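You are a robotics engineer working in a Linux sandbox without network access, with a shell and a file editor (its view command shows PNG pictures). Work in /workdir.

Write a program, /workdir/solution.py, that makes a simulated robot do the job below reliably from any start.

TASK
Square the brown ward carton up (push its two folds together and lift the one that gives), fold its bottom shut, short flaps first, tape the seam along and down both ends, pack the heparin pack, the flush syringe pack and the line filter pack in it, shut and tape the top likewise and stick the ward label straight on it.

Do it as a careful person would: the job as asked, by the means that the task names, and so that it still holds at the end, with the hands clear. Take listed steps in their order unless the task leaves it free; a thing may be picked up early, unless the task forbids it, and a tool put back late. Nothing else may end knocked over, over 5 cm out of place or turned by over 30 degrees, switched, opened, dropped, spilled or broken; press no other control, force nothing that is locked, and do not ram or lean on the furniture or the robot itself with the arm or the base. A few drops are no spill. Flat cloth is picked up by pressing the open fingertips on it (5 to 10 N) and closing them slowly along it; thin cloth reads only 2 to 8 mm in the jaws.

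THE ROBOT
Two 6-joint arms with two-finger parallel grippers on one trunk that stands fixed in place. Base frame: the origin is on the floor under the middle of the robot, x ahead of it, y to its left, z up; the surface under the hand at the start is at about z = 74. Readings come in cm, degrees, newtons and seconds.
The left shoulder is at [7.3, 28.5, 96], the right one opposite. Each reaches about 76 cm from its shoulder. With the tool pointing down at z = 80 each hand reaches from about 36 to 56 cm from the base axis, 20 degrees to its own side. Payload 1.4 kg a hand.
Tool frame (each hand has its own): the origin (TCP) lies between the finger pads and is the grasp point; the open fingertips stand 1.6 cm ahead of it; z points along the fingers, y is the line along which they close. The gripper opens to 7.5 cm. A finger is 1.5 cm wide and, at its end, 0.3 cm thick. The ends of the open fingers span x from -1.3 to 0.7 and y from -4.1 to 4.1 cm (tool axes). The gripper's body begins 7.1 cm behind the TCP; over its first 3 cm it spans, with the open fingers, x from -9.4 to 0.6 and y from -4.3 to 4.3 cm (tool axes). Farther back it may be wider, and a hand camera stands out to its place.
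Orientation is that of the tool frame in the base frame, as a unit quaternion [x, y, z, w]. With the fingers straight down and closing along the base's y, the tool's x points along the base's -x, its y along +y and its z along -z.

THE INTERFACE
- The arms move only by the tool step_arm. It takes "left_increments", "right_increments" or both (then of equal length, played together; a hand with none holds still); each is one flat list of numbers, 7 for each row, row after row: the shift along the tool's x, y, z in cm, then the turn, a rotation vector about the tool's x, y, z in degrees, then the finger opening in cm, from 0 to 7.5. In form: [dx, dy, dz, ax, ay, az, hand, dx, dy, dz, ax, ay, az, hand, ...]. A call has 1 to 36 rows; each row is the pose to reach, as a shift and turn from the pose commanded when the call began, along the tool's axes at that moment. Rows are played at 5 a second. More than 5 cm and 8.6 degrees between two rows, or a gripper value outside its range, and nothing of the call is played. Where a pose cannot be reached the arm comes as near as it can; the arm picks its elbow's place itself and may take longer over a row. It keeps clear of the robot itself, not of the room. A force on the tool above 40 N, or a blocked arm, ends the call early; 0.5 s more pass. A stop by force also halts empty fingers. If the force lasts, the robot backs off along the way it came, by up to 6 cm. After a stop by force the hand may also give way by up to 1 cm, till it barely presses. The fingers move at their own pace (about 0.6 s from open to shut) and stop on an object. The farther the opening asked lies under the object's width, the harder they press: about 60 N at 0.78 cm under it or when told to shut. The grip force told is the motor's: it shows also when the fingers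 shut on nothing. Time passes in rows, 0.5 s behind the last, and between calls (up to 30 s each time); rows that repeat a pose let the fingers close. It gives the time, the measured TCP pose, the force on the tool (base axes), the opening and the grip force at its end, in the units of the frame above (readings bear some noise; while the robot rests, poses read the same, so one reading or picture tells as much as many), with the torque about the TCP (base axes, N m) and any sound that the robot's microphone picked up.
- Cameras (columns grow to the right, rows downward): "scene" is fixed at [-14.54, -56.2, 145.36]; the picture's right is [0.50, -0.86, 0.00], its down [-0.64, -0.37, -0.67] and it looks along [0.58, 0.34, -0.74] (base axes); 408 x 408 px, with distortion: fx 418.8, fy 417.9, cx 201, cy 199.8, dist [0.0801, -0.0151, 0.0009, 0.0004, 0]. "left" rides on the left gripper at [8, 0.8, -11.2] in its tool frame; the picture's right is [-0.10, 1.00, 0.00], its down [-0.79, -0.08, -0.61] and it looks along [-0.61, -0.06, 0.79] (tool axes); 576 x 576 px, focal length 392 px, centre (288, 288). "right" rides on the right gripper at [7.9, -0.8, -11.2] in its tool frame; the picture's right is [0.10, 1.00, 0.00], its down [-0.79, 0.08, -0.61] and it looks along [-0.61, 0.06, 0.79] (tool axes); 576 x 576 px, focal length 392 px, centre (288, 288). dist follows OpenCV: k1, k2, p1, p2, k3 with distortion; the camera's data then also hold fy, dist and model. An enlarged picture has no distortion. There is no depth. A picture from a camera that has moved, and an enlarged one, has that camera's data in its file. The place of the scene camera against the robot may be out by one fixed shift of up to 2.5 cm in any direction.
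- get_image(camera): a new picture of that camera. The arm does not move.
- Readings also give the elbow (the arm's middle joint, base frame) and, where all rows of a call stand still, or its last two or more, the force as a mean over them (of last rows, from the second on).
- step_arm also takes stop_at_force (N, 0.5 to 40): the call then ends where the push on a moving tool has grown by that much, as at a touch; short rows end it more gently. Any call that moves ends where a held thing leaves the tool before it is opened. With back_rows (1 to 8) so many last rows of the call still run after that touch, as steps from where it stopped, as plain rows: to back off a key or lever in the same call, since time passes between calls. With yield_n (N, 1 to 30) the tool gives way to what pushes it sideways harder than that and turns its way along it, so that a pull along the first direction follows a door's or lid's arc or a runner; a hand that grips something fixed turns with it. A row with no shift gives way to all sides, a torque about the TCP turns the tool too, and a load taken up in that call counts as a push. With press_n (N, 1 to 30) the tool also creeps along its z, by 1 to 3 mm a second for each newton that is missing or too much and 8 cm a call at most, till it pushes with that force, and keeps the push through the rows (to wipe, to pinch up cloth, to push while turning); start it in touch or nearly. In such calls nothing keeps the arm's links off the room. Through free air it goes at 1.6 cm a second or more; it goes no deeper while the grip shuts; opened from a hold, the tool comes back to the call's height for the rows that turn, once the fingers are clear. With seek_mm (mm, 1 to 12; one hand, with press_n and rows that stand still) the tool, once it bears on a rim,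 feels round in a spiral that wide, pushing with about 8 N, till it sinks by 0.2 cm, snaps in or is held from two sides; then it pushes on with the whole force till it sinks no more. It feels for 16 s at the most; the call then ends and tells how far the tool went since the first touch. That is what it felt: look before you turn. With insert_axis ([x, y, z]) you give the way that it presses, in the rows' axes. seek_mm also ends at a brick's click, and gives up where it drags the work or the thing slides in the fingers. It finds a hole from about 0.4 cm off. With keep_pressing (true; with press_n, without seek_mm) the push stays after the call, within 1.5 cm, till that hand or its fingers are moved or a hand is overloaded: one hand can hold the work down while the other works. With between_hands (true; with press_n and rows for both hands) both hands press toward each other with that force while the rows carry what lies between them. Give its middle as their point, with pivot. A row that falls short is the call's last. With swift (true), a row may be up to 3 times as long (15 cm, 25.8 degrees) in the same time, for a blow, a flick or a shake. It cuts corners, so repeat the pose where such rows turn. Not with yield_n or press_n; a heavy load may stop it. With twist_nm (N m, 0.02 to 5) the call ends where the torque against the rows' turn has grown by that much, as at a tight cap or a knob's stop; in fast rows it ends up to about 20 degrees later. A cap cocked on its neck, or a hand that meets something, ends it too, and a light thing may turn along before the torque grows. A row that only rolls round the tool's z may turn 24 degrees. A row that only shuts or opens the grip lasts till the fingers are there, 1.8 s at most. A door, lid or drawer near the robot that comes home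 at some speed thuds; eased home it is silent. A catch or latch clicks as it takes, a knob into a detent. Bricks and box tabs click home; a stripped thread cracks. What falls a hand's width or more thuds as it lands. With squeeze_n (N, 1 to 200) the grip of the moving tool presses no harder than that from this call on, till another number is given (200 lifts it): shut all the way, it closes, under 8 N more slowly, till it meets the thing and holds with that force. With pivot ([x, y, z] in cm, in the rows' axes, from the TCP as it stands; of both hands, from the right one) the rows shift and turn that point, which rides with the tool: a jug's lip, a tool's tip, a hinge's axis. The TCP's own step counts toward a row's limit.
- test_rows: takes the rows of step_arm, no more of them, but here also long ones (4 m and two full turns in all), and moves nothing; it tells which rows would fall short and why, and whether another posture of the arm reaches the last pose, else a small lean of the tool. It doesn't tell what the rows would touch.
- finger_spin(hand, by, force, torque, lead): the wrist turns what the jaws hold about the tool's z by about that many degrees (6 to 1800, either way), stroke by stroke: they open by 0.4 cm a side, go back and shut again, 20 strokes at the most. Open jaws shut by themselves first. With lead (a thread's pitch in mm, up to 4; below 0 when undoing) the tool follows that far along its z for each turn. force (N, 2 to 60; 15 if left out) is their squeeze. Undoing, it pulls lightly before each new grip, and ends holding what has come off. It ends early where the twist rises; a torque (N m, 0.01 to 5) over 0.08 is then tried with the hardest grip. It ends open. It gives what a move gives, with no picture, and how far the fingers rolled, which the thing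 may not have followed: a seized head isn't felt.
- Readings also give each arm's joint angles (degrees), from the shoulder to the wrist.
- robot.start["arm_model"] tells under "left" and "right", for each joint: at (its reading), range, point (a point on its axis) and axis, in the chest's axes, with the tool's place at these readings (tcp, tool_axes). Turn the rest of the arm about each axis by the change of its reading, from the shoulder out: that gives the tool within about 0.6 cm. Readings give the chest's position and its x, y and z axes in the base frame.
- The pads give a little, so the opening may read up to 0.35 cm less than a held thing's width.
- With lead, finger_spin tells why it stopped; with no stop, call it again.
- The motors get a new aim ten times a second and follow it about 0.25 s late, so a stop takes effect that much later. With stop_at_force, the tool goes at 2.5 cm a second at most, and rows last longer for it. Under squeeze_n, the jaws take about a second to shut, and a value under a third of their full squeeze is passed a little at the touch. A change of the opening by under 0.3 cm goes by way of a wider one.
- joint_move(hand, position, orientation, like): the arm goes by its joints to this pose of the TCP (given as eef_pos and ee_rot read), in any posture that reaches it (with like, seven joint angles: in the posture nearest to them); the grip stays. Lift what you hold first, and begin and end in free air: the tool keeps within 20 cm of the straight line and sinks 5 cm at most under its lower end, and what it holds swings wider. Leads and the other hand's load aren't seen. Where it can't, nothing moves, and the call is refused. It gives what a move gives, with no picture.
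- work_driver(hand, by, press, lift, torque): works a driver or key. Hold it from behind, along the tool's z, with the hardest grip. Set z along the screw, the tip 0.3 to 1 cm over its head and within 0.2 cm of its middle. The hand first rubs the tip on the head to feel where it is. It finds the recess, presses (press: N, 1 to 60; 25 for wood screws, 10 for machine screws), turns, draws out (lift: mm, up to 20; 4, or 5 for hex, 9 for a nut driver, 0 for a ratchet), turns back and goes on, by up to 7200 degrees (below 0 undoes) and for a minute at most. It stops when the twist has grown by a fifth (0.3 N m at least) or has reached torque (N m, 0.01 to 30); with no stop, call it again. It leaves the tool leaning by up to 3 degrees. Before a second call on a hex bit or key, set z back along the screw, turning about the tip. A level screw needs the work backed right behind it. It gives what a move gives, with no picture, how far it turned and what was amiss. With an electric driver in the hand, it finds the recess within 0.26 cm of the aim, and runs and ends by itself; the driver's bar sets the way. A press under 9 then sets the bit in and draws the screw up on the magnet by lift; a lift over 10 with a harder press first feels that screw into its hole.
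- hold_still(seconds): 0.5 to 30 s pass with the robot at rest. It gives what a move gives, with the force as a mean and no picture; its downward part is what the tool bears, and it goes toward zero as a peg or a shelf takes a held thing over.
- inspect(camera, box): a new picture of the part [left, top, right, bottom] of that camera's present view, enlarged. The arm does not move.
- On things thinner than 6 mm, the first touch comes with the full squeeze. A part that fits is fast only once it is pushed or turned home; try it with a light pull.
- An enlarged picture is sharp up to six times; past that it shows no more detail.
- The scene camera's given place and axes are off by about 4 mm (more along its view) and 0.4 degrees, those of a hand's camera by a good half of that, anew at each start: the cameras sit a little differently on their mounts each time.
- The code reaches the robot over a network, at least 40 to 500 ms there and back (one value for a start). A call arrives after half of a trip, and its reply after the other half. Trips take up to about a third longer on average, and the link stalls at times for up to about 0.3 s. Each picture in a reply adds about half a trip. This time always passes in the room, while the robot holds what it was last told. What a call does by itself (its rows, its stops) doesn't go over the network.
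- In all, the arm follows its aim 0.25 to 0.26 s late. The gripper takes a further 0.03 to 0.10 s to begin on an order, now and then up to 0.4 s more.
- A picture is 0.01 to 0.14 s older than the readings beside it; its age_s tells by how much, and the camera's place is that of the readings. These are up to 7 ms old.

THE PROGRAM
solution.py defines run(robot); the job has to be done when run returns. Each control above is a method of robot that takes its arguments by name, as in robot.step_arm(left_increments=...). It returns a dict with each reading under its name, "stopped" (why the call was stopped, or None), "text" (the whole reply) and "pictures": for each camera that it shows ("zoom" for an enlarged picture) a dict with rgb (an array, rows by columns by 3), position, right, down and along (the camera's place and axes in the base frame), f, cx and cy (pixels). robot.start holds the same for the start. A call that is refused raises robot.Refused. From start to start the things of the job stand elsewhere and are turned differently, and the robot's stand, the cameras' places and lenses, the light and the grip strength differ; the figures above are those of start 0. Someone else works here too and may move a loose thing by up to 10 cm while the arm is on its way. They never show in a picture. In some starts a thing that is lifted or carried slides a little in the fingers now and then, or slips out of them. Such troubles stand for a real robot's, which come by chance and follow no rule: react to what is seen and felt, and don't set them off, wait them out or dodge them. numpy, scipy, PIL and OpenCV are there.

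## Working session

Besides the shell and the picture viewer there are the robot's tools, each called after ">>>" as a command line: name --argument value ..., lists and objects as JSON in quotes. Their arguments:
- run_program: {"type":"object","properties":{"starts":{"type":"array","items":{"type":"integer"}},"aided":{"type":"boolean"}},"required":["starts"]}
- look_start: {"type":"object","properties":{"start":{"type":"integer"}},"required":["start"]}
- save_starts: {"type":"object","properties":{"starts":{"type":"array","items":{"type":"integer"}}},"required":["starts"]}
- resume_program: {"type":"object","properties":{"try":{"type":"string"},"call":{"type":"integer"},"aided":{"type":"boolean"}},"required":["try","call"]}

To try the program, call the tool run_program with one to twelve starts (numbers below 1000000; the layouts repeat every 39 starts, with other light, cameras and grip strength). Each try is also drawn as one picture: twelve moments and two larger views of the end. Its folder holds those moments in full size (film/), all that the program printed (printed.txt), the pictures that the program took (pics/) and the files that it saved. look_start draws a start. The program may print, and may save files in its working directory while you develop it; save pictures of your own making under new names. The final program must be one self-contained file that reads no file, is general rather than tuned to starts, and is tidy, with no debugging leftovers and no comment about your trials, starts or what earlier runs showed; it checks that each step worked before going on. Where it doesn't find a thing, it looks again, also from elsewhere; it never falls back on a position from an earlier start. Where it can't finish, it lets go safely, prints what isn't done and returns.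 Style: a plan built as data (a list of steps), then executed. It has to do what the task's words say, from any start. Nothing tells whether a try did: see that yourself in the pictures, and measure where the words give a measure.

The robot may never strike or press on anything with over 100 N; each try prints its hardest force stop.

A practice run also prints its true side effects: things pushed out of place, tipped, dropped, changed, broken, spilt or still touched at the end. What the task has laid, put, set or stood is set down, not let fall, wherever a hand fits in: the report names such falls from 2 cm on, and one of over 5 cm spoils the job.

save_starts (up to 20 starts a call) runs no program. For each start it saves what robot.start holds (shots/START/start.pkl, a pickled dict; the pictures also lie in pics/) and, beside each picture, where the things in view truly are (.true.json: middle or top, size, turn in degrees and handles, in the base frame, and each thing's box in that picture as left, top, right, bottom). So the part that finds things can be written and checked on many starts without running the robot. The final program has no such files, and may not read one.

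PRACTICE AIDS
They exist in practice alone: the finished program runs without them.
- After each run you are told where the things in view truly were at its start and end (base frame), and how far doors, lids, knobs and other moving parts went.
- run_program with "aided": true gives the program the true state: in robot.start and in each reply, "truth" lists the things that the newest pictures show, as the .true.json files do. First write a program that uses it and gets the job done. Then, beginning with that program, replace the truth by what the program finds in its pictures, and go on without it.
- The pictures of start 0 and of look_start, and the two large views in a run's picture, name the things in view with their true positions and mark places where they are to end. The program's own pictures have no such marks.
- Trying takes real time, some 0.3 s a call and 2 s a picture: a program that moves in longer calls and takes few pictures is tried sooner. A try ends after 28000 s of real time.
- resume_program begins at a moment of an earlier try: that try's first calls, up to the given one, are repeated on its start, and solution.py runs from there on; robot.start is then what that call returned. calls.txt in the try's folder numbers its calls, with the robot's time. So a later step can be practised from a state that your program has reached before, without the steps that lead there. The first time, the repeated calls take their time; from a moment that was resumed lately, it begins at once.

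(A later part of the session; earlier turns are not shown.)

```bash
cd /workdir; wc -l src/*.py; cat src/b_driver.py src/c_room.py
```

```text
   258 src/a_geometry.py
   179 src/b_driver.py
   160 src/c_room.py
   246 src/d_vision.py
   204 src/e_things.py
   165 src/f_scene.py
    97 src/g_slide.py
   253 src/h_square.py
   144 src/i_fold.py
   269 src/j_tape.py
    80 src/k_turn.py
   121 src/l_pack.py
   137 src/m_label.py
    84 src/n_plan.py
  2397 total


# ---------------------------------------------------------------- moving the arms

class Trouble(Exception):
    """A step did not go as planned."""


class Slip(Trouble):
    """What was between the fingers has left them."""


def insist(move, *arguments, **options):
    """Repeats a move that was stopped only because what the fingers touched gave way."""
    for _ in range(3):
        with suppress(Slip):
            return move(*arguments, **options)
    return move(*arguments, **options)


class Calibration:
    """How far each arm truly stands from its readings: six joints, the camera's mount (turn, shift) and the arm's foot."""
    PART = {'left': slice(0, 15), 'right': slice(15, 30)}
    AT_FIRST = np.tile([1.5, 1, 1, 2.5, 2.5, 2.5] + [0.3] * 3 + [0.25] * 3 + [0.3] * 3, 2)
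    DRIFT = np.tile([0.06] * 3 + [0.15] * 3 + [0] * 6 + [0.04] * 3, 2)
    EACH_VIEW = np.array([0.35] * 3 + [0.15] * 3)

    def __init__(self):
        self.offset, self.doubt = np.zeros(30), np.diag(self.AT_FIRST ** 2)

    def true(self, hand, pose, sign=1):
        """The true pose for one that is read; with sign -1, the other way round."""
        offset, q = sign * self.offset[self.PART[hand]], inverse(hand, pose)[0]
        read, true = forward(hand, q)[0], forward(hand, q + offset[:6])[0]
        return Pose(pose.p + true.p - read.p + offset[12:], true.R @ read.R.T @ pose.R)

    def mount(self, hand, given):
        offset = self.offset[self.PART[hand]]
        return Pose(given.p + offset[9:12], turn(offset[6:9]) @ given.R)

    def slopes(self, hand, tool, camera):
        """How each offset turns a camera about the tool's point, and shifts it."""
        lever = np.radians([cross(axis, tool.p - camera.p) for axis in tool.R.T]).T
        none, slopes = np.zeros((3, 3)), np.zeros((6, 30))
        slopes[:, self.PART[hand]] = np.hstack([np.roll(jacobian(hand, inverse(hand, tool)[0]), 3, axis=0),
                                                np.block([[tool.R, none, none], [lever, tool.R, np.eye(3)]])])
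        return slopes


class Arms:
    """Plays paths of (pose, opening) on the robot and keeps track of what was commanded. All poses are true ones."""

    def __init__(self, robot):
        self.robot, self.reading, self.calibration = robot, robot.start, Calibration()
        self.sent = {hand: self.read(hand) for hand in SIDE}
        self.command, self.lag = dict(self.sent), {hand: Pose() for hand in SIDE}
        self.opening = {hand: min(OPEN, self.width(hand) + 0.1) for hand in SIDE}

    def read(self, hand):
        return Pose(self.reading[hand + '_eef_pos'], forward(hand, np.delete(self.reading[hand + '_joint angles'], 2))[0].R)

    def pose(self, hand):
        return self.calibration.true(hand, self.read(hand))

    def width(self, hand):
        return self.reading[hand + '_gripper_width']

    def call(self, name, **arguments):
        reply = getattr(self.robot, name)(**arguments)
        if 'left_eef_pos' in reply:
            self.reading = reply
        return reply

    def for_motors(self, hand, pose):
        lag = self.lag[hand]
        pose = self.calibration.true(hand, Pose(pose.p + lag.p, lag.R @ pose.R), -1)
        q, margin = inverse(hand, pose)
        if margin < -12:
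            raise Trouble('the %s hand does not reach that far' % hand)
        return pose if margin > 1 else forward(hand, np.clip(q, LIMITS[:, 0] + 1, LIMITS[:, 1] - 1))[0]

    def take_stock(self, hand):
        """Works out anew which true pose the motors have been sent to."""
        pose, lag = self.calibration.true(hand, self.sent[hand]), self.lag[hand]
        self.command[hand] = Pose(pose.p - lag.p, lag.R.T @ pose.R)

    def rows(self, paths):
        """The paths for the motors, at equal length and in steps that one row can take; short ones where the arms are close."""
        rows, last = {hand: [] for hand in paths}, dict(self.sent)
        for k in range(max(map(len, paths.values()))):
            step = {hand: path[min(k, len(path) - 1)] for hand, path in paths.items()}
            ahead = {**last, **{hand: self.for_motors(hand, pose) for hand, (pose, _) in step.items()}}
            close = between(*(arm_balls(hand, ahead[hand], OPEN) for hand in SIDE)) < 8
            count = 1 + int(max((np.array(last[hand].gap(ahead[hand])) / ((1.6, 5.2) if close else (4.7, 8.2))).max() for hand in step))
            for hand, (_, opening) in step.items():
                rows[hand] += [(last[hand].toward(ahead[hand], (n + 1) / count), opening) for n in range(count)]
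            last = ahead
        return rows

    def increments(self, hand, rows):
        sent = self.sent[hand]
        return [round(float(number), 4) for pose, opening in rows for number in (*sent.local(pose.p), *turn_vector(sent.R.T @ pose.R), opening)]

    def play(self, paths, **options):
        """Plays one path for each named hand, together. Returns what was said of it."""
        rows, text = self.rows(paths), ''
        for first in range(0, max(map(len, rows.values())), 36):
            parts = {hand: path[first:first + 36] for hand, path in rows.items()}
            reply = self.call('step_arm', **options, **{hand + '_increments': self.increments(hand, part) for hand, part in parts.items()})
            text += reply['text']
            short = [line for line in reply['text'].splitlines() if 'out of reach' in line]
            for hand, part in parts.items():
                self.sent[hand], self.opening[hand] = part[-1]
                if reply['stopped'] or any(line.startswith(hand) for line in short):
                    self.sent[hand], self.lag[hand] = self.read(hand), Pose()
                self.take_stock(hand)
            if reply['stopped'] or short:
                raise (Slip if 'left the tool' in reply['text'] else Trouble)(reply['stopped'] or short[0])
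        self.command.update({hand: path[-1][0] for hand, path in paths.items()})
        return text

    def line(self, hand, *goals, opening=None, speed=3.0, spin=7.0, rows=1):
        """A path of straight pieces from the commanded pose through the goals."""
        path, start = [], self.command[hand]
        opening = self.opening[hand] if opening is None else opening
        for goal in goals:
            length, angle = start.gap(goal)
            count = int(np.ceil(max(rows, length / speed, angle / spin)))
            path += [(start.toward(goal, (k + 1) / count), opening) for k in range(count)]
            start = goal
        return path

    def swing(self, hand, *goals, opening=None):
        """A path through the goals along which the joints turn evenly."""
        path, start = [], self.command[hand]
        opening = self.opening[hand] if opening is None else opening
        for goal in goals:
            q0, q1 = inverse(hand, start)[0], inverse(hand, goal)[0]
            count = 1
            while True:
                poses = [start] + [forward(hand, q0 + (q1 - q0) * k / count)[0] for k in range(1, count)] + [goal]
                worst = max(max(a.gap(b)[0] / 4.2, a.gap(b)[1] / 7.8) for a, b in zip(poses, poses[1:]))
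                if worst <= 1:
                    break
                if count > 150:
                    raise Trouble('no smooth way for the %s hand' % hand)
                count = int(np.ceil(count * worst))
            path += [(pose, opening) for pose in poses[1:]]
            start = goal
        return path

    def move(self, hand, *goals, opening=None, speed=3.0, spin=7.0, rows=1, **options):
        return self.play({hand: self.line(hand, *goals, opening=opening, speed=speed, spin=spin, rows=rows)}, **options)

    def grip(self, hand, opening, squeeze=200):
        self.play({hand: [(self.command[hand], opening)] * 4}, squeeze_n=squeeze)
        return self.width(hand)

    def settle(self, *hands, within=0.15, tries=2):
        """Takes out what the soft joints lag behind the command."""
        for _ in range(tries):
            if all(max(np.array(self.pose(hand).gap(self.command[hand])) / (1, 10)) < within for hand in hands):
                break
            for hand in hands:
                now, goal, lag = self.pose(hand), self.command[hand], self.lag[hand]
                self.lag[hand] = Pose(lag.p + goal.p - now.p, goal.R @ now.R.T @ lag.R)
            self.play({hand: self.line(hand, self.command[hand]) for hand in hands})

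    def touch(self, hand, pose, way, at=TIP):
        """Feels along the way for a surface that is expected at this pose. Returns how much farther on it lies."""
        before = (self.pose(hand).at(at) - pose.at(at)) @ way
        for depth in np.arange(0.2, 2.7, 0.4):
            self.move(hand, pose + way * depth, speed=0.5)
            reached = (self.pose(hand).at(at) - pose.at(at)) @ way
            print('   touch', round(depth, 1), round(reached, 2), end='')  #dev
            if reached < depth - 0.45 and reached < before + 0.15:
                return reached
            before = reached
        raise Trouble('the %s hand felt nothing where it should have touched' % hand)


# ---------------------------------------------------------------- keeping clear of things

def pointing(azimuth, pitch, roll=0):
    """Tool axes for fingers that point this far below the horizon; without roll the camera hangs under them."""
    return axes(heading(azimuth, -pitch), x=heading(azimuth, -pitch - 90)) @ turn(Z * roll)


def radial(hand, point):
    return bearing(point - shoulder(hand))


def post(hand, azimuth, reach, height, pitch, roll=0):
    return Pose(shoulder(hand) * [1, 1, 0] + heading(azimuth) * reach + Z * height, pointing(azimuth, pitch, roll))


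def postures(hand, point, swings, pitches, rolls=(0,), pitch=None):
    """Tool axes for work at a point, each with a cost for how far it is from the plainest."""
    pitch = np.mean(pitches) if pitch is None else pitch
    return [(abs(a) * 0.008 + abs(p - pitch) * 0.015 + abs(r) * 0.004, pointing(radial(hand, point) + a, p, r))
            for a, p, r in product(swings, pitches, rolls)]


REST = {'left': post('left', -38, 20, 98, 96), 'right': post('right', -60, 20, 98, 96)}
EMPTY = np.zeros((0, 4))


def resting(hand):
    return arm_balls(hand, REST[hand], OPEN)


class Mover(Arms):
    """Chooses postures and ways that keep clear of the boxes in self.things."""

    def __init__(self, robot):
        super().__init__(robot)
        self.things, self.load = {}, {hand: EMPTY for hand in SIDE}

    def balls(self, hand, pose=None, opening=None, q=None):
        pose, opening = pose or self.command[hand], self.opening[hand] if opening is None else opening
        opening = self.width(hand) if len(self.load[hand]) else opening
        return np.vstack([arm_balls(hand, pose, opening, q), carried(pose, self.load[hand])])

    def gauge(self, hand, opening=None, skip=(), other=None, extra=(), apart=1):
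        """A function that gives the least clearance (cm) of the arm at some poses, and what limits it.

        Five degrees to a joint's end count as 1 cm, and so do 2.5 cm to the other arm beyond what they are to keep apart."""
        obstacles = Obstacles({**TRUNK, **self.things, **dict(extra), 'table': Box(Pose(Z * (TABLE - 10)), (400, 400, 20))}, skip)
        other = self.balls(OTHER[hand]) if other is None else other

        def room(poses, floor=-99):
            angles, least = [], (99, '')
            for pose in poses:
                q, margin = inverse(hand, pose)
                angles.append(q)
                least = min(least, (margin / 5, 'reach'))
                if least[0] <= floor:
                    return least
            for pose, q in zip(poses, angles):
                balls = self.balls(hand, pose, opening, q)
                least = min(least, obstacles.nearest(balls), (99 if 'arm' in skip else (between(balls, other) - apart) / 2.5, 'arm'))
                if least[0] <= floor:
                    break
            return least
        return room

    def best(self, hand, choices, poses, enough=2.5, **options):
        """Of (cost, choice) pairs the one whose poses have the most room for their cost: (score, choice, room, limit)."""
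        best, gauge = (-99, None, -99, 'reach'), self.gauge(hand, **options)
        for cost, choice in sorted(choices, key=lambda pair: pair[0]):
            if enough - cost <= best[0]:
                break
            room, limit = gauge(poses(choice), best[0] + cost)
            score = min(room, enough, 4 * room - 1.5) - cost
            if score > best[0]:
                best = score, choice, room, limit
        return best

    def too_close(self, hand, poses, opening):
        """Asks the robot about poses near the other arm. If it refuses them, returns the gap that they leave."""
        opening, other = self.opening[hand] if opening is None else opening, self.balls(OTHER[hand])
        gaps = [between(arm_balls(hand, pose, opening), other) for pose in poses]
        rows = [(self.for_motors(hand, pose), opening) for pose, gap in zip(poses, gaps) if gap < 9]
        if rows and 'other arm' in self.call('test_rows', **{hand + '_increments': self.increments(hand, rows[::1 + len(rows) // 36])})['text']:
            return max(min(gaps), 0.1)
        return None

    def choose(self, hand, choices, poses, **options):
        apart = 1
        for _ in range(6):
            _, choice, room, limit = self.best(hand, choices, poses, apart=apart, **options)
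            if room < 0.1:
                break
            refused = 'other' not in options and 'arm' not in options.get('skip', ()) and self.too_close(hand, poses(choice), options.get('opening'))
            if not refused:
                return choice
            apart = refused + 0.5
        raise Trouble('no room for the %s hand (%s)' % (hand, limit))

    def route(self, hand, goal, opening=None, skip=()):
        """A path to the goal that keeps clear of everything."""
        start, opening = self.command[hand], self.opening[hand] if opening is None else opening
        gauge = self.gauge(hand, opening, skip)
        ends = [(pose.p, gauge([pose])[0] - 0.3) for pose in (start, goal)]
        want = np.clip(min(room for _, room in ends), 1.2, 2.5)

        def clearance(poses, floor):
            """Near its ends a way may be as tight as they are."""
            least = 99
            for pose in poses:
                room = gauge([pose])[0]
                if room < min(there + 0.2 * max(0, np.linalg.norm(pose.p - end) - 2) for end, there in ends):
                    least = min(least, room)
                if least <= floor:
                    break
            return least

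        def raised(pose, up, back):
            return pose + (Z * up - pose.R[:, 2] * back)

        lifts = [(0, 0), (5, 0), (0, 6), (6, 6), (12, 0), (12, 8), (20, 6)]
        ways = [(sum(a) + sum(b), [raised(p, *lift) for p, lift in ((start, a), (goal, b)) if any(lift)]) for a in lifts for b in lifts]
        ways = [way for _, way in sorted(ways, key=lambda pair: pair[0])]
        middle = (inverse(hand, start)[0] + inverse(hand, goal)[0]) / 2
        spread = np.random.default_rng(0).normal(size=(150, 6)) * [20, 25, 25, 25, 20, 30]
        for k, q in enumerate(np.clip(middle + spread, LIMITS[:, 0] + 15, LIMITS[:, 1] - 15)):
            way = ways[k % 25]
            ways.append(way[:1] + [forward(hand, q)[0]] + way[1:])
        best, score = None, 0.3
        for way in ways:
            if clearance(way, score) <= score:
                continue
            try:
                path = self.swing(hand, *way, goal, opening=opening)
            except Trouble:
                continue
            room = clearance([pose for pose, _ in path], score)
            if room > score and not self.too_close(hand, [pose for pose, _ in path], opening):
                best, score = path, room
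            if score >= want:
                break
        if best is None:
            raise Trouble('no free way for the %s hand (%s)' % (hand, gauge([start, goal])[1]))
        return [(start, opening)] * (5 if opening < self.opening[hand] - 1 else 0) + best

    def travel(self, hand, goal, opening=None, skip=()):
        self.lag[hand] = Pose()
        self.take_stock(hand)
        if max(self.command[hand].gap(goal)) < 0.5 and opening in (None, self.opening[hand]):
            return
        self.play({hand: self.route(hand, goal, opening, skip)})

    def arrive(self, hand, goal, opening=None, skip=()):
        self.travel(hand, goal, opening, skip)
        self.settle(hand)

    def rest(self, *hands):
        for hand in hands:
            self.travel(hand, REST[hand])
```

```bash
cd /workdir; cat src/j_tape.py src/n_plan.py
```

```text
# ---------------------------------------------------------------- the tape gun

GUN, GUN_WEIGHT, HANDLE = 'tape gun', 4.9, 2.2
ROLLER, GUN_MIDDLE = np.array([14.15, -5, 2.9]), np.array([2.5, -0.5, 2.9])
# The gun lies nose away, but is worked with the hand the other way round: so it is first turned on the table.
TURNING_GRIPS = [(abs(lean) * 0.02 + abs(x + 7) * 0.1, Pose([x, -1.75, 2.9], turn(Y * lean) @ axes(-Z, x=-X)))
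                 for x in (-6, -7.5, -9) for lean in (-24, -12, 0, 10, 20)]
WORKING_GRIP = Pose([-5, -1.75, 2.9], axes(heading(0, -65), x=X))
# The roller's way in the carton's frame: x, z, the nose's tilt, and the push along x and z.
TAPE_START = [(-14.2, -5.1, 90, 0, 0), (-12.4, -4.8, 90, 3, 1), (-12.4, -4.6, 90, 7, 1), (-12.4, -3.6, 90, 7, 1)]
TAPE_ON = [(-12.4, -2, 90, 6, 1), (-12.4, 0.2, 90, 5, 1), (-12.05, 1.2, 86, 4, -2), (-11.2, 1.6, 82, 2, -5), (-8, 1.6, 70, 2, -7),
           (-4, 1.6, 70, 2, -7), (0.5, 1.6, 70, 2, -7)]
TAPE_OFF = [(3.5, 1.6, 65, 2, -7), (7, 1.6, 55, 2, -7), (10.5, 1.6, 45, 2, -7), (13.4, 1, 37, 2, 0), (13, -1, 33, 0.5, -1.5),
            (12.3, -1.3, 33, -4.5, -1.5), (12.3, -3, 33, -6, -2), (12.3, -4.6, 33, -6, -2), (12.3, -4.7, 33, -7, -2)]
TAPE_CUT = [(13.2, -4.8, 45, 0, 0), (13.5, -4.8, 60, 0, 0), (15.3, -4.8, 75, 0, 0), (18, -5.5, 82, 0, 0), (20.5, -6, 85, 0, 0), (23, -6.5, 85, 0, 0)]


class Taper(Folder):
    held = dropped = None

    def grip_keys(self, frame, grip):
        return [frame @ grip + Z * 0.4, frame @ grip @ Pose(Z * -7)]

    def hover(self, name, grip, opening):
        """Brings the right hand before a grip and looks at the thing from there. False, if it has been moved."""
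        self.arrive('right', self.grip_keys(foot(self.places[name]), grip)[1], opening)
        return self.locate(name, 'right', self.look('right')) < 2.5

    def take(self, name, grip, opening, width, lift, squeeze=200):
        """Shuts the right hand on a thing and lifts it a little. False, if it holds nothing of that width."""
        goal = foot(self.places[name]) @ grip
        if max(np.divide(self.command['right'].gap(goal @ Pose(Z * -7)), (3, 20))) > 1:
            self.arrive('right', goal @ Pose(Z * -7), opening)
        self.move('right', goal @ Pose(Z * -3.5), opening=opening, speed=2)
        self.settle('right', tries=1)
        self.move('right', goal, speed=1.2)
        more = self.grip('right', 0, squeeze) - width
        print('   take', name, round(more, 2))  #dev
        if not -0.7 < more < 0.4 + 3 * abs(grip.R[2, 1]):
            self.grip('right', opening)
            self.move('right', goal @ Pose(Z * -7), speed=2)
            return False
        self.held, self.lying, self.held_width = name, self.places[name], width
        self.hold, self.load['right'] = grip, carried(grip.inverse(), BALLS[name])
        self.put(name, None)
        self.move('right', goal + Z * lift, speed=1.2)
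        self.keep_hold()
        return True

    def holds(self):
        return self.width('right') > self.held_width - 1.3

    def keep_hold(self):
        if not self.holds():
            raise Slip('the %s has slipped from the fingers' % self.held)

    def release(self):
        self.held, self.load['right'] = None, EMPTY

    def lay(self, name, place, opening):
        goal = foot(place) @ self.hold
        if max(self.command['right'].gap(goal)) > 2:
            self.travel('right', goal + Z * 5)
        self.move('right', goal + Z, goal, speed=0.8)
        self.grip('right', opening)
        self.release()
        self.put(name, place)
        self.move('right', goal @ Pose(Z * -7), speed=2)

    def turning_grip(self, *frames):
        _, grip, room, _ = self.best('right', TURNING_GRIPS, lambda grip: [pose for frame in frames for pose in self.grip_keys(frame, grip)],
                                     opening=5, skip=(GUN, 'table', 'arm'))
        return grip, room

    def turning_way(self, place):
        """The grip and the frames by which the gun is best swung round to this place, and the room that they leave."""
        fixed, start, best = Obstacles(self.things, (GUN,)), foot(self.places[GUN]), (-99, None, None)
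        shift = np.r_[(place - self.places[GUN])[:2], 0]
        for delay, detour in product((1, 2, 0.5), sorted(product(range(-6, 7, 3), range(-6, 10, 3), [0]), key=np.linalg.norm)):
            frames = [Pose(start.p + shift * share + np.multiply(detour, abs(sin(180 * share)) ** 0.5), start.toward(foot(place), share ** delay).R)
                      for share in np.linspace(0, 1, 9)]
            room = min(fixed.nearest(carried(frame, BALLS[GUN]))[0] for frame in frames) + 1
            if room > best[0]:
                grip, hand_room = self.turning_grip(*frames[::2])
                best = max(best, (min(room, hand_room), grip, frames), key=lambda way: way[0])
            if best[0] > 1.5:
                break
        return best

    def turn_gun(self, place):
        for _ in range(4):
            room, grip, frames = self.turning_way(place)
            if room < -0.5:
                raise Trouble('there is no room to turn the tape gun')
            if self.hover(GUN, grip, 5) and self.take(GUN, grip, 5, HANDLE, 0.7):
                self.move('right', *[frame @ grip + Z * 0.7 for frame in frames[1:]], speed=1.5, spin=4)
                self.lay(GUN, place, 5)
                if self.locate(GUN, 'right', self.look('right')) < 2:
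                    return
        raise Trouble('the tape gun could not be turned')

    def stage_gun(self):
        """Lays the gun where the working grip can be taken, out of the carton's way."""
        self.shift_until(GUN, lambda frame, slack: self.turning_grip(frame)[1] > 0.4 + 0.8 * slack, force=9)
        self.gun_start = self.places[GUN]
        fixed, gauge = Obstacles(self.things, (GUN,)), self.gauge('right', 4.5, (GUN, 'table', 'arm'))
        zone, places = self.claim(), []
        for shift in product(range(-10, 17, 2), range(-10, 17, 2), range(-10, 121, 10)):
            frame = foot(self.gun_start + shift)
            room = gauge(self.grip_keys(frame, WORKING_GRIP), 0.5)[0]
            if room > 0.5:
                balls = carried(frame, BALLS[GUN])
                room = min(room, fixed.nearest(balls)[0], between(balls, zone) + 1, self.desk.margin(frame.at(HUB)) - 4,
                           Obstacles(TRUNK).nearest(balls + [0, 0, 4, 0])[0], 2)
                places += [(np.hypot(*shift[:2]) * 0.05 + abs(shift[2]) * 0.005 - room, shift)] * int(room > 0.3)
        best = -0.5, None
        for _, shift in sorted(places)[:40]:
            best = max(best, (self.turning_way(self.gun_start + shift)[0] if any(shift) else 2, shift), key=lambda pair: pair[0])
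            if best[0] > 0:
                break
        if best[1] is None:
            raise Trouble('there is no place to lay the tape gun ready')
        self.gun_stage = self.gun_start + best[1]
        print('   stage', self.gun_home.round(), self.gun_start.round(), self.gun_stage.round())  #dev
        if any(self.gun_stage != self.gun_start):
            self.turn_gun(self.gun_stage)

    def return_gun(self):
        self.rest('left')
        self.locate(GUN, 'right')
        if np.linalg.norm((self.places[GUN] - self.gun_start) / (1, 1, 5)) > 2.5:
            self.turn_gun(self.gun_start)
        for _ in range(3):
            if np.hypot(*(self.places[GUN] - self.gun_home)[:2]) < 2.5:
                return
            here = foot(self.places[GUN])
            self.slide(GUN, [here.toward(foot(self.gun_home), share) for share in np.linspace(0, 1, 8)], 9)
        raise Trouble('the tape gun does not slide back to its place')

    def upright(self, x, z, tilt, y=0):
        """The right hand's pose for the roller at this place in the carton's frame."""
        R = np.column_stack([heading(180, -tilt), heading(180, 90 - tilt), Y])
        return self.carton.frame @ placing(np.array([x, y, z]), R, ROLLER) @ self.hold

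    def bearing_on(self, pose, force):
        """The command that carries the gun at this pose and presses its roller on with this force."""
        roller, middle, lift = self.hold.local(ROLLER), self.hold.local(GUN_MIDDLE), Z * GUN_WEIGHT
        return pushing('right', pose, force + lift, roller, cross(pose.R @ (middle - roller), lift) * 0.01)

    def check_gun(self):
        """The left hand looks how the gun lies in the right one, and where that puts it against the carton. True, if it is fit to work."""
        views = self.watch('left', self.carton.frame.at(0, 0, 7), 42, 35, OPEN)
        tool, height = self.pose('right'), self.carton.height

        def hold(values):
            return Pose(self.hold.p + values[:3], turn(values[3:]) @ self.hold.R)

        def gun(values):
            return [('tape', box) for colour, box in parts_of(GUN, tool @ hold(values).inverse()) if colour != 'red']

        cover, spread = Cover(views, ['tape']), np.array([1.2, 0.4, 1, 1.5, 6, 1.5])
        _, start = climb(lambda values: cover.sums(gun(values))[0] - 5 * ((values / spread) ** 2).sum(), np.zeros(6), spread, 3)
        fit = Fit(views, lambda values: gun(values[:6]) + Carton(values[6:], height).parts(), np.r_[np.zeros(6), self.carton.values],
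                  np.r_[spread, 0.5, 0.5, 1.5, 1.5, 5, 5, 5, 5], self.calibration, start=np.r_[start, self.carton.values])
        count, match = agreement(views, gun(fit.values[:6]), self.screens())
        print('   gun in hand', start, fit.values[:6], fit.doubt[:6], count, round(match, 2), (fit.values[6:] - self.carton.values)[:3], gun_miss(self, tool @ hold(fit.values[:6]).inverse(), fit.values[6:]))  #dev
        if count < 15 or match < 0.5 or abs(fit.values[4]) > 14:
            return False
        self.learn(fit)
        self.hold = (tool @ hold(fit.values[:6]).inverse()).inverse() @ self.pose('right')
        self.stand(Carton(fit.values[6:], height))
        return True

    def fetch_gun(self):
        for _ in range(4):
            self.rest('left')
            self.locate(GUN, 'right')
            if self.gauge('right', 4.5, (GUN, 'table'))(self.grip_keys(foot(self.places[GUN]), WORKING_GRIP))[0] < 0.2:
                self.turn_gun(self.gun_stage)
            if self.take(GUN, WORKING_GRIP, 4.5, HANDLE, 4):
                self.travel('right', self.bearing_on(self.upright(-4, 9.5, 65), ZERO))
                self.keep_hold()
                if self.check_gun():
                    return
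                self.lay(GUN, self.gun_stage, 4.5)
        raise Trouble('the tape gun could not be taken')

    def shut_flaps(self):
        """The open left hand comes down on both long flaps and follows them till they lie flat. Returns its pose there."""
        frame = self.carton.frame

        def astride(fold):
            pose = frame @ placing(np.array([6.5, 0, 0.4 + FOLD_RADIUS * cos(fold) + 0.3 * sin(fold)]), pointing(180, 45), TIP)
            return pose, min(OPEN, 2 * (FLAP - FOLD_RADIUS * sin(fold) + 0.3 * cos(fold)))

        self.arrive('left', astride(25)[0] + Z * 2, OPEN)
        self.play({'left': [(pushing('left', astride(fold)[0], -Z * 20 * ramp(fold, 35, 70)), astride(fold)[1]) for fold in (25, *range(30, 91, 4), 90)]})
        peek(self, 'shut', frame.local(self.pose('left').at(TIP)))  #dev
        if frame.local(self.pose('left').at(TIP))[2] > 1.8:
            raise Trouble('the long flaps do not shut')
        self.stand(self.carton.folded(**dict.fromkeys(WALLS, 90)))
        return astride(90)[0]

    def roll(self, way, drift):
        """Leads the roller along the way, taking out how it drifts wherever it does not press. Returns the tape's sounds."""
        frame, sounds = self.carton.frame, []
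        for x, z, tilt, push_x, push_z in way:
            force = np.array([push_x, 0, push_z])
            text = self.move('right', self.bearing_on(self.upright(x + drift[0], z + drift[2], tilt, drift[1]), frame.R @ force), speed=0.5, spin=3, rows=3)
            miss = [x, 0, z] - frame.local(self.pose('right').at(self.hold.local(ROLLER)))
            drift += 0.6 * miss * (abs(force) < 3) * (force.any() or x < 0 or Y)
            sounds += re.findall(r'\b(?:rip|snap)\b', text)
            print(f' {x},{z}:', *miss.round(1), *re.findall(r'\b(?:rip|snap)\b', text), end=';')  #dev
            if way is TAPE_CUT and 'snap' in sounds:
                break
        return sounds

    def run_gun(self):
        """Lays one strip from the far wall over the seam to the near wall. True, if it took at the start and ran on unbroken."""
        self.travel('right', self.bearing_on(self.upright(-16, -3, 90), ZERO))
        astride, drift = self.shut_flaps(), np.zeros(3)
        start, sounds = self.roll(TAPE_START, drift), self.roll(TAPE_ON, drift)
        peek(self, 'half')  #dev
        ahead = [self.upright(*step[:3]) for step in TAPE_OFF + TAPE_CUT]
        gun = {'gun %d %d' % (i, k): box for i, pose in enumerate(ahead) for k, (_, box) in enumerate(parts_of(GUN, pose @ self.hold.inverse()))}
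        self.move('left', astride + Z * 1.5, astride + (Z * 2 + self.carton.frame.R[:, 0] * 4), speed=1)
        holder = self.hold_down('left', [(x, -5.7, 0.6) for x in (3, 6, 0, -3)], 45, self.carton.frame.R @ [2, 0, -22], skip=('flap',),
                                other=np.vstack([arm_balls('right', pose, 2) for pose in ahead]), extra=gun)
        sounds += self.roll(TAPE_OFF[:-2], drift)
        self.roll(TAPE_OFF[-2:], drift)
        peek(self, 'down')  #dev
        self.roll(TAPE_CUT, drift)
        self.move('right', self.bearing_on(self.upright(21, -4, 85), ZERO), speed=1)
        self.let_go('left', holder)
        self.move('right', *[self.bearing_on(self.upright(*step), ZERO) for step in ((19, 4, 88, 4), (8, 7, 88, 7))], speed=2)
        self.rest('left')
        self.lay(GUN, self.gun_stage, 4.5)
        return start[-1:] == ['rip'] and 'snap' not in sounds

    def taped(self, views, points):
        """Which of the points on the carton's middle plane show tape: a deeper orange than the card on both sides."""
        frame, marks = self.carton.frame, np.zeros(len(points), bool)
        for view in views:
            pixels = view.project(frame.at(points[:, None] + np.outer((-5.2, -0.6, 0.6, 5.2), Y)))
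            orange = sample(view.orange, pixels)
            marks |= (sample(view.open, pixels).min(axis=1) > 0.9) & (orange[:, 1:3].min(axis=1) - orange[:, ::3].min(axis=1) > 0.25)
        return marks

    def tape_lies(self):
        """Whether the pictures show the flaps shut, and tape all along the seam and well down the near wall."""
        views = self.find_carton(self.carton.folded(inner=50, outer=50), loose=0)
        frame = self.carton.frame
        along = self.taped(views, np.outer(np.arange(-10, 10.1), X) + Z * 0.6)
        views = self.watch('left', frame.at(9, 0, -2), 28, facing=frame.R[:, 0])
        self.stand(Carton(self.fit_carton(views, self.carton, 0).values, self.carton.height))
        down = self.taped(views, X * 11.2 - np.outer(np.arange(0.5, 10, 0.5), Z))
        print('   tape', *(''.join('.#'[int(k)] for k in marks) for marks in (along, down)))  #dev
        return min(self.carton.folds['inner'], self.carton.folds['outer']) > 80 and along.mean() > 0.9 and down[1:6].all()

    def tape(self):
        for last in (False, True):
            self.straighten('site')
            self.fetch_gun()
            unbroken = self.run_gun()
            if self.tape_lies() and (unbroken or last):
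                return
        raise Trouble('the tape does not lie along the seam and down the ends')


# ---------------------------------------------------------------- the job

PLAN = [('find the things', 'survey'),
        ('square the carton up', 'square_up'),
        ('lay the tape gun ready', 'stage_gun'),
        ("fold the bottom's short flaps", 'fold_short_flaps', 149),
        ("fold the bottom's long flaps", 'fold_long_flaps'),
        ('tape the bottom', 'tape'),
        ('turn the carton over', 'turn_over'),
        ('find a place for packing', 'choose_pack_site'),
        *[('pack the ' + name, 'pack', name) for name in PACKS],
        ('set the carton out for folding', 'straighten', 'turn_site'),
        ("fold the top's short flaps", 'fold_short_flaps', 140),
        ("fold the top's long flaps", 'fold_long_flaps'),
        ('tape the top', 'tape'),
        ('stick the label on', 'stick_label'),
        ('put the tape gun back', 'return_gun'),
        ('clear the hands', 'rest', 'left', 'right')]


class Job(Labeller):
    def back_off(self, hand):
        """Lets go of a flap, and takes a hand out of a tight spot by the freest way."""
        self.sent[hand], self.lag[hand] = self.read(hand), Pose()
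        self.take_stock(hand)
        here = self.command[hand]
        if self.opening[hand] == 0 and 0.1 < self.width(hand) < 0.9:
            if not self.carton and here.p[2] > TABLE + 20:
                self.move(hand, here + Z * (TABLE + 19 - here.p[2]), speed=1.5)
            insist(self.grip, hand, 2.5)
            insist(self.move, hand, self.command[hand] @ Pose(Z * -6), speed=1.5)
        for _ in range(5):
            here, gauge = self.command[hand], self.gauge(hand)
            if gauge([here])[0] > 1.2:
                return
            ways = [unit(Z * up - here.R[:, 2] * back) * 4 for up, back in ((1, 0), (1, 1), (0, 1))]
            insist(self.move, hand, here + max(ways, key=lambda way: gauge([here + way / 2])[0] + gauge([here + way])[0]), speed=1.2)

    def free_hands(self):
        """Lays back what is held, or notes where it fell, and brings both hands to rest."""
        self.load['left'] = EMPTY
        if self.held and not self.holds():
            self.put(self.held, (*(self.pose('right') @ self.hold.inverse()).p[:2], self.lying[2]))
            self.dropped, self.held = self.held, None
        if not self.held:
            self.release()
        for hand in SIDE:
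            self.back_off(hand)
        self.rest('left')
        if self.held:
            self.lay(self.held, self.lying, OPEN)
        self.rest('right')

    def attempt(self, words, step, *arguments):
        """Does one step of the plan; after trouble it frees the hands, looks again and tries anew. True, if it worked."""
        for again in (False, True, True):
            try:
                if again and self.carton:
                    self.find_carton(loose=12)
                getattr(self, step)(*arguments)
                return True
            except Exception as trouble:
                print('Trouble while trying to %s: %s' % (words, trouble))
                where(trouble)  #dev
            for _ in range(2):
                with suppress(Trouble, self.robot.Refused):
                    self.free_hands()
                    break
        return False


def run(robot):
    job = Job(robot)
    first = begin(job)  #dev
    for k, step in enumerate(PLAN):
        if not first <= k < LAST: continue  #dev
        LOG['step'] = step[1]; t = time.time()  #dev
        if not job.attempt(*step):
            print('Not done: ' + '; '.join(words for words, *_ in PLAN[k:]))
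            return
        ended(job, k, t)  #dev
    print('The carton is packed, taped and labelled.')
```

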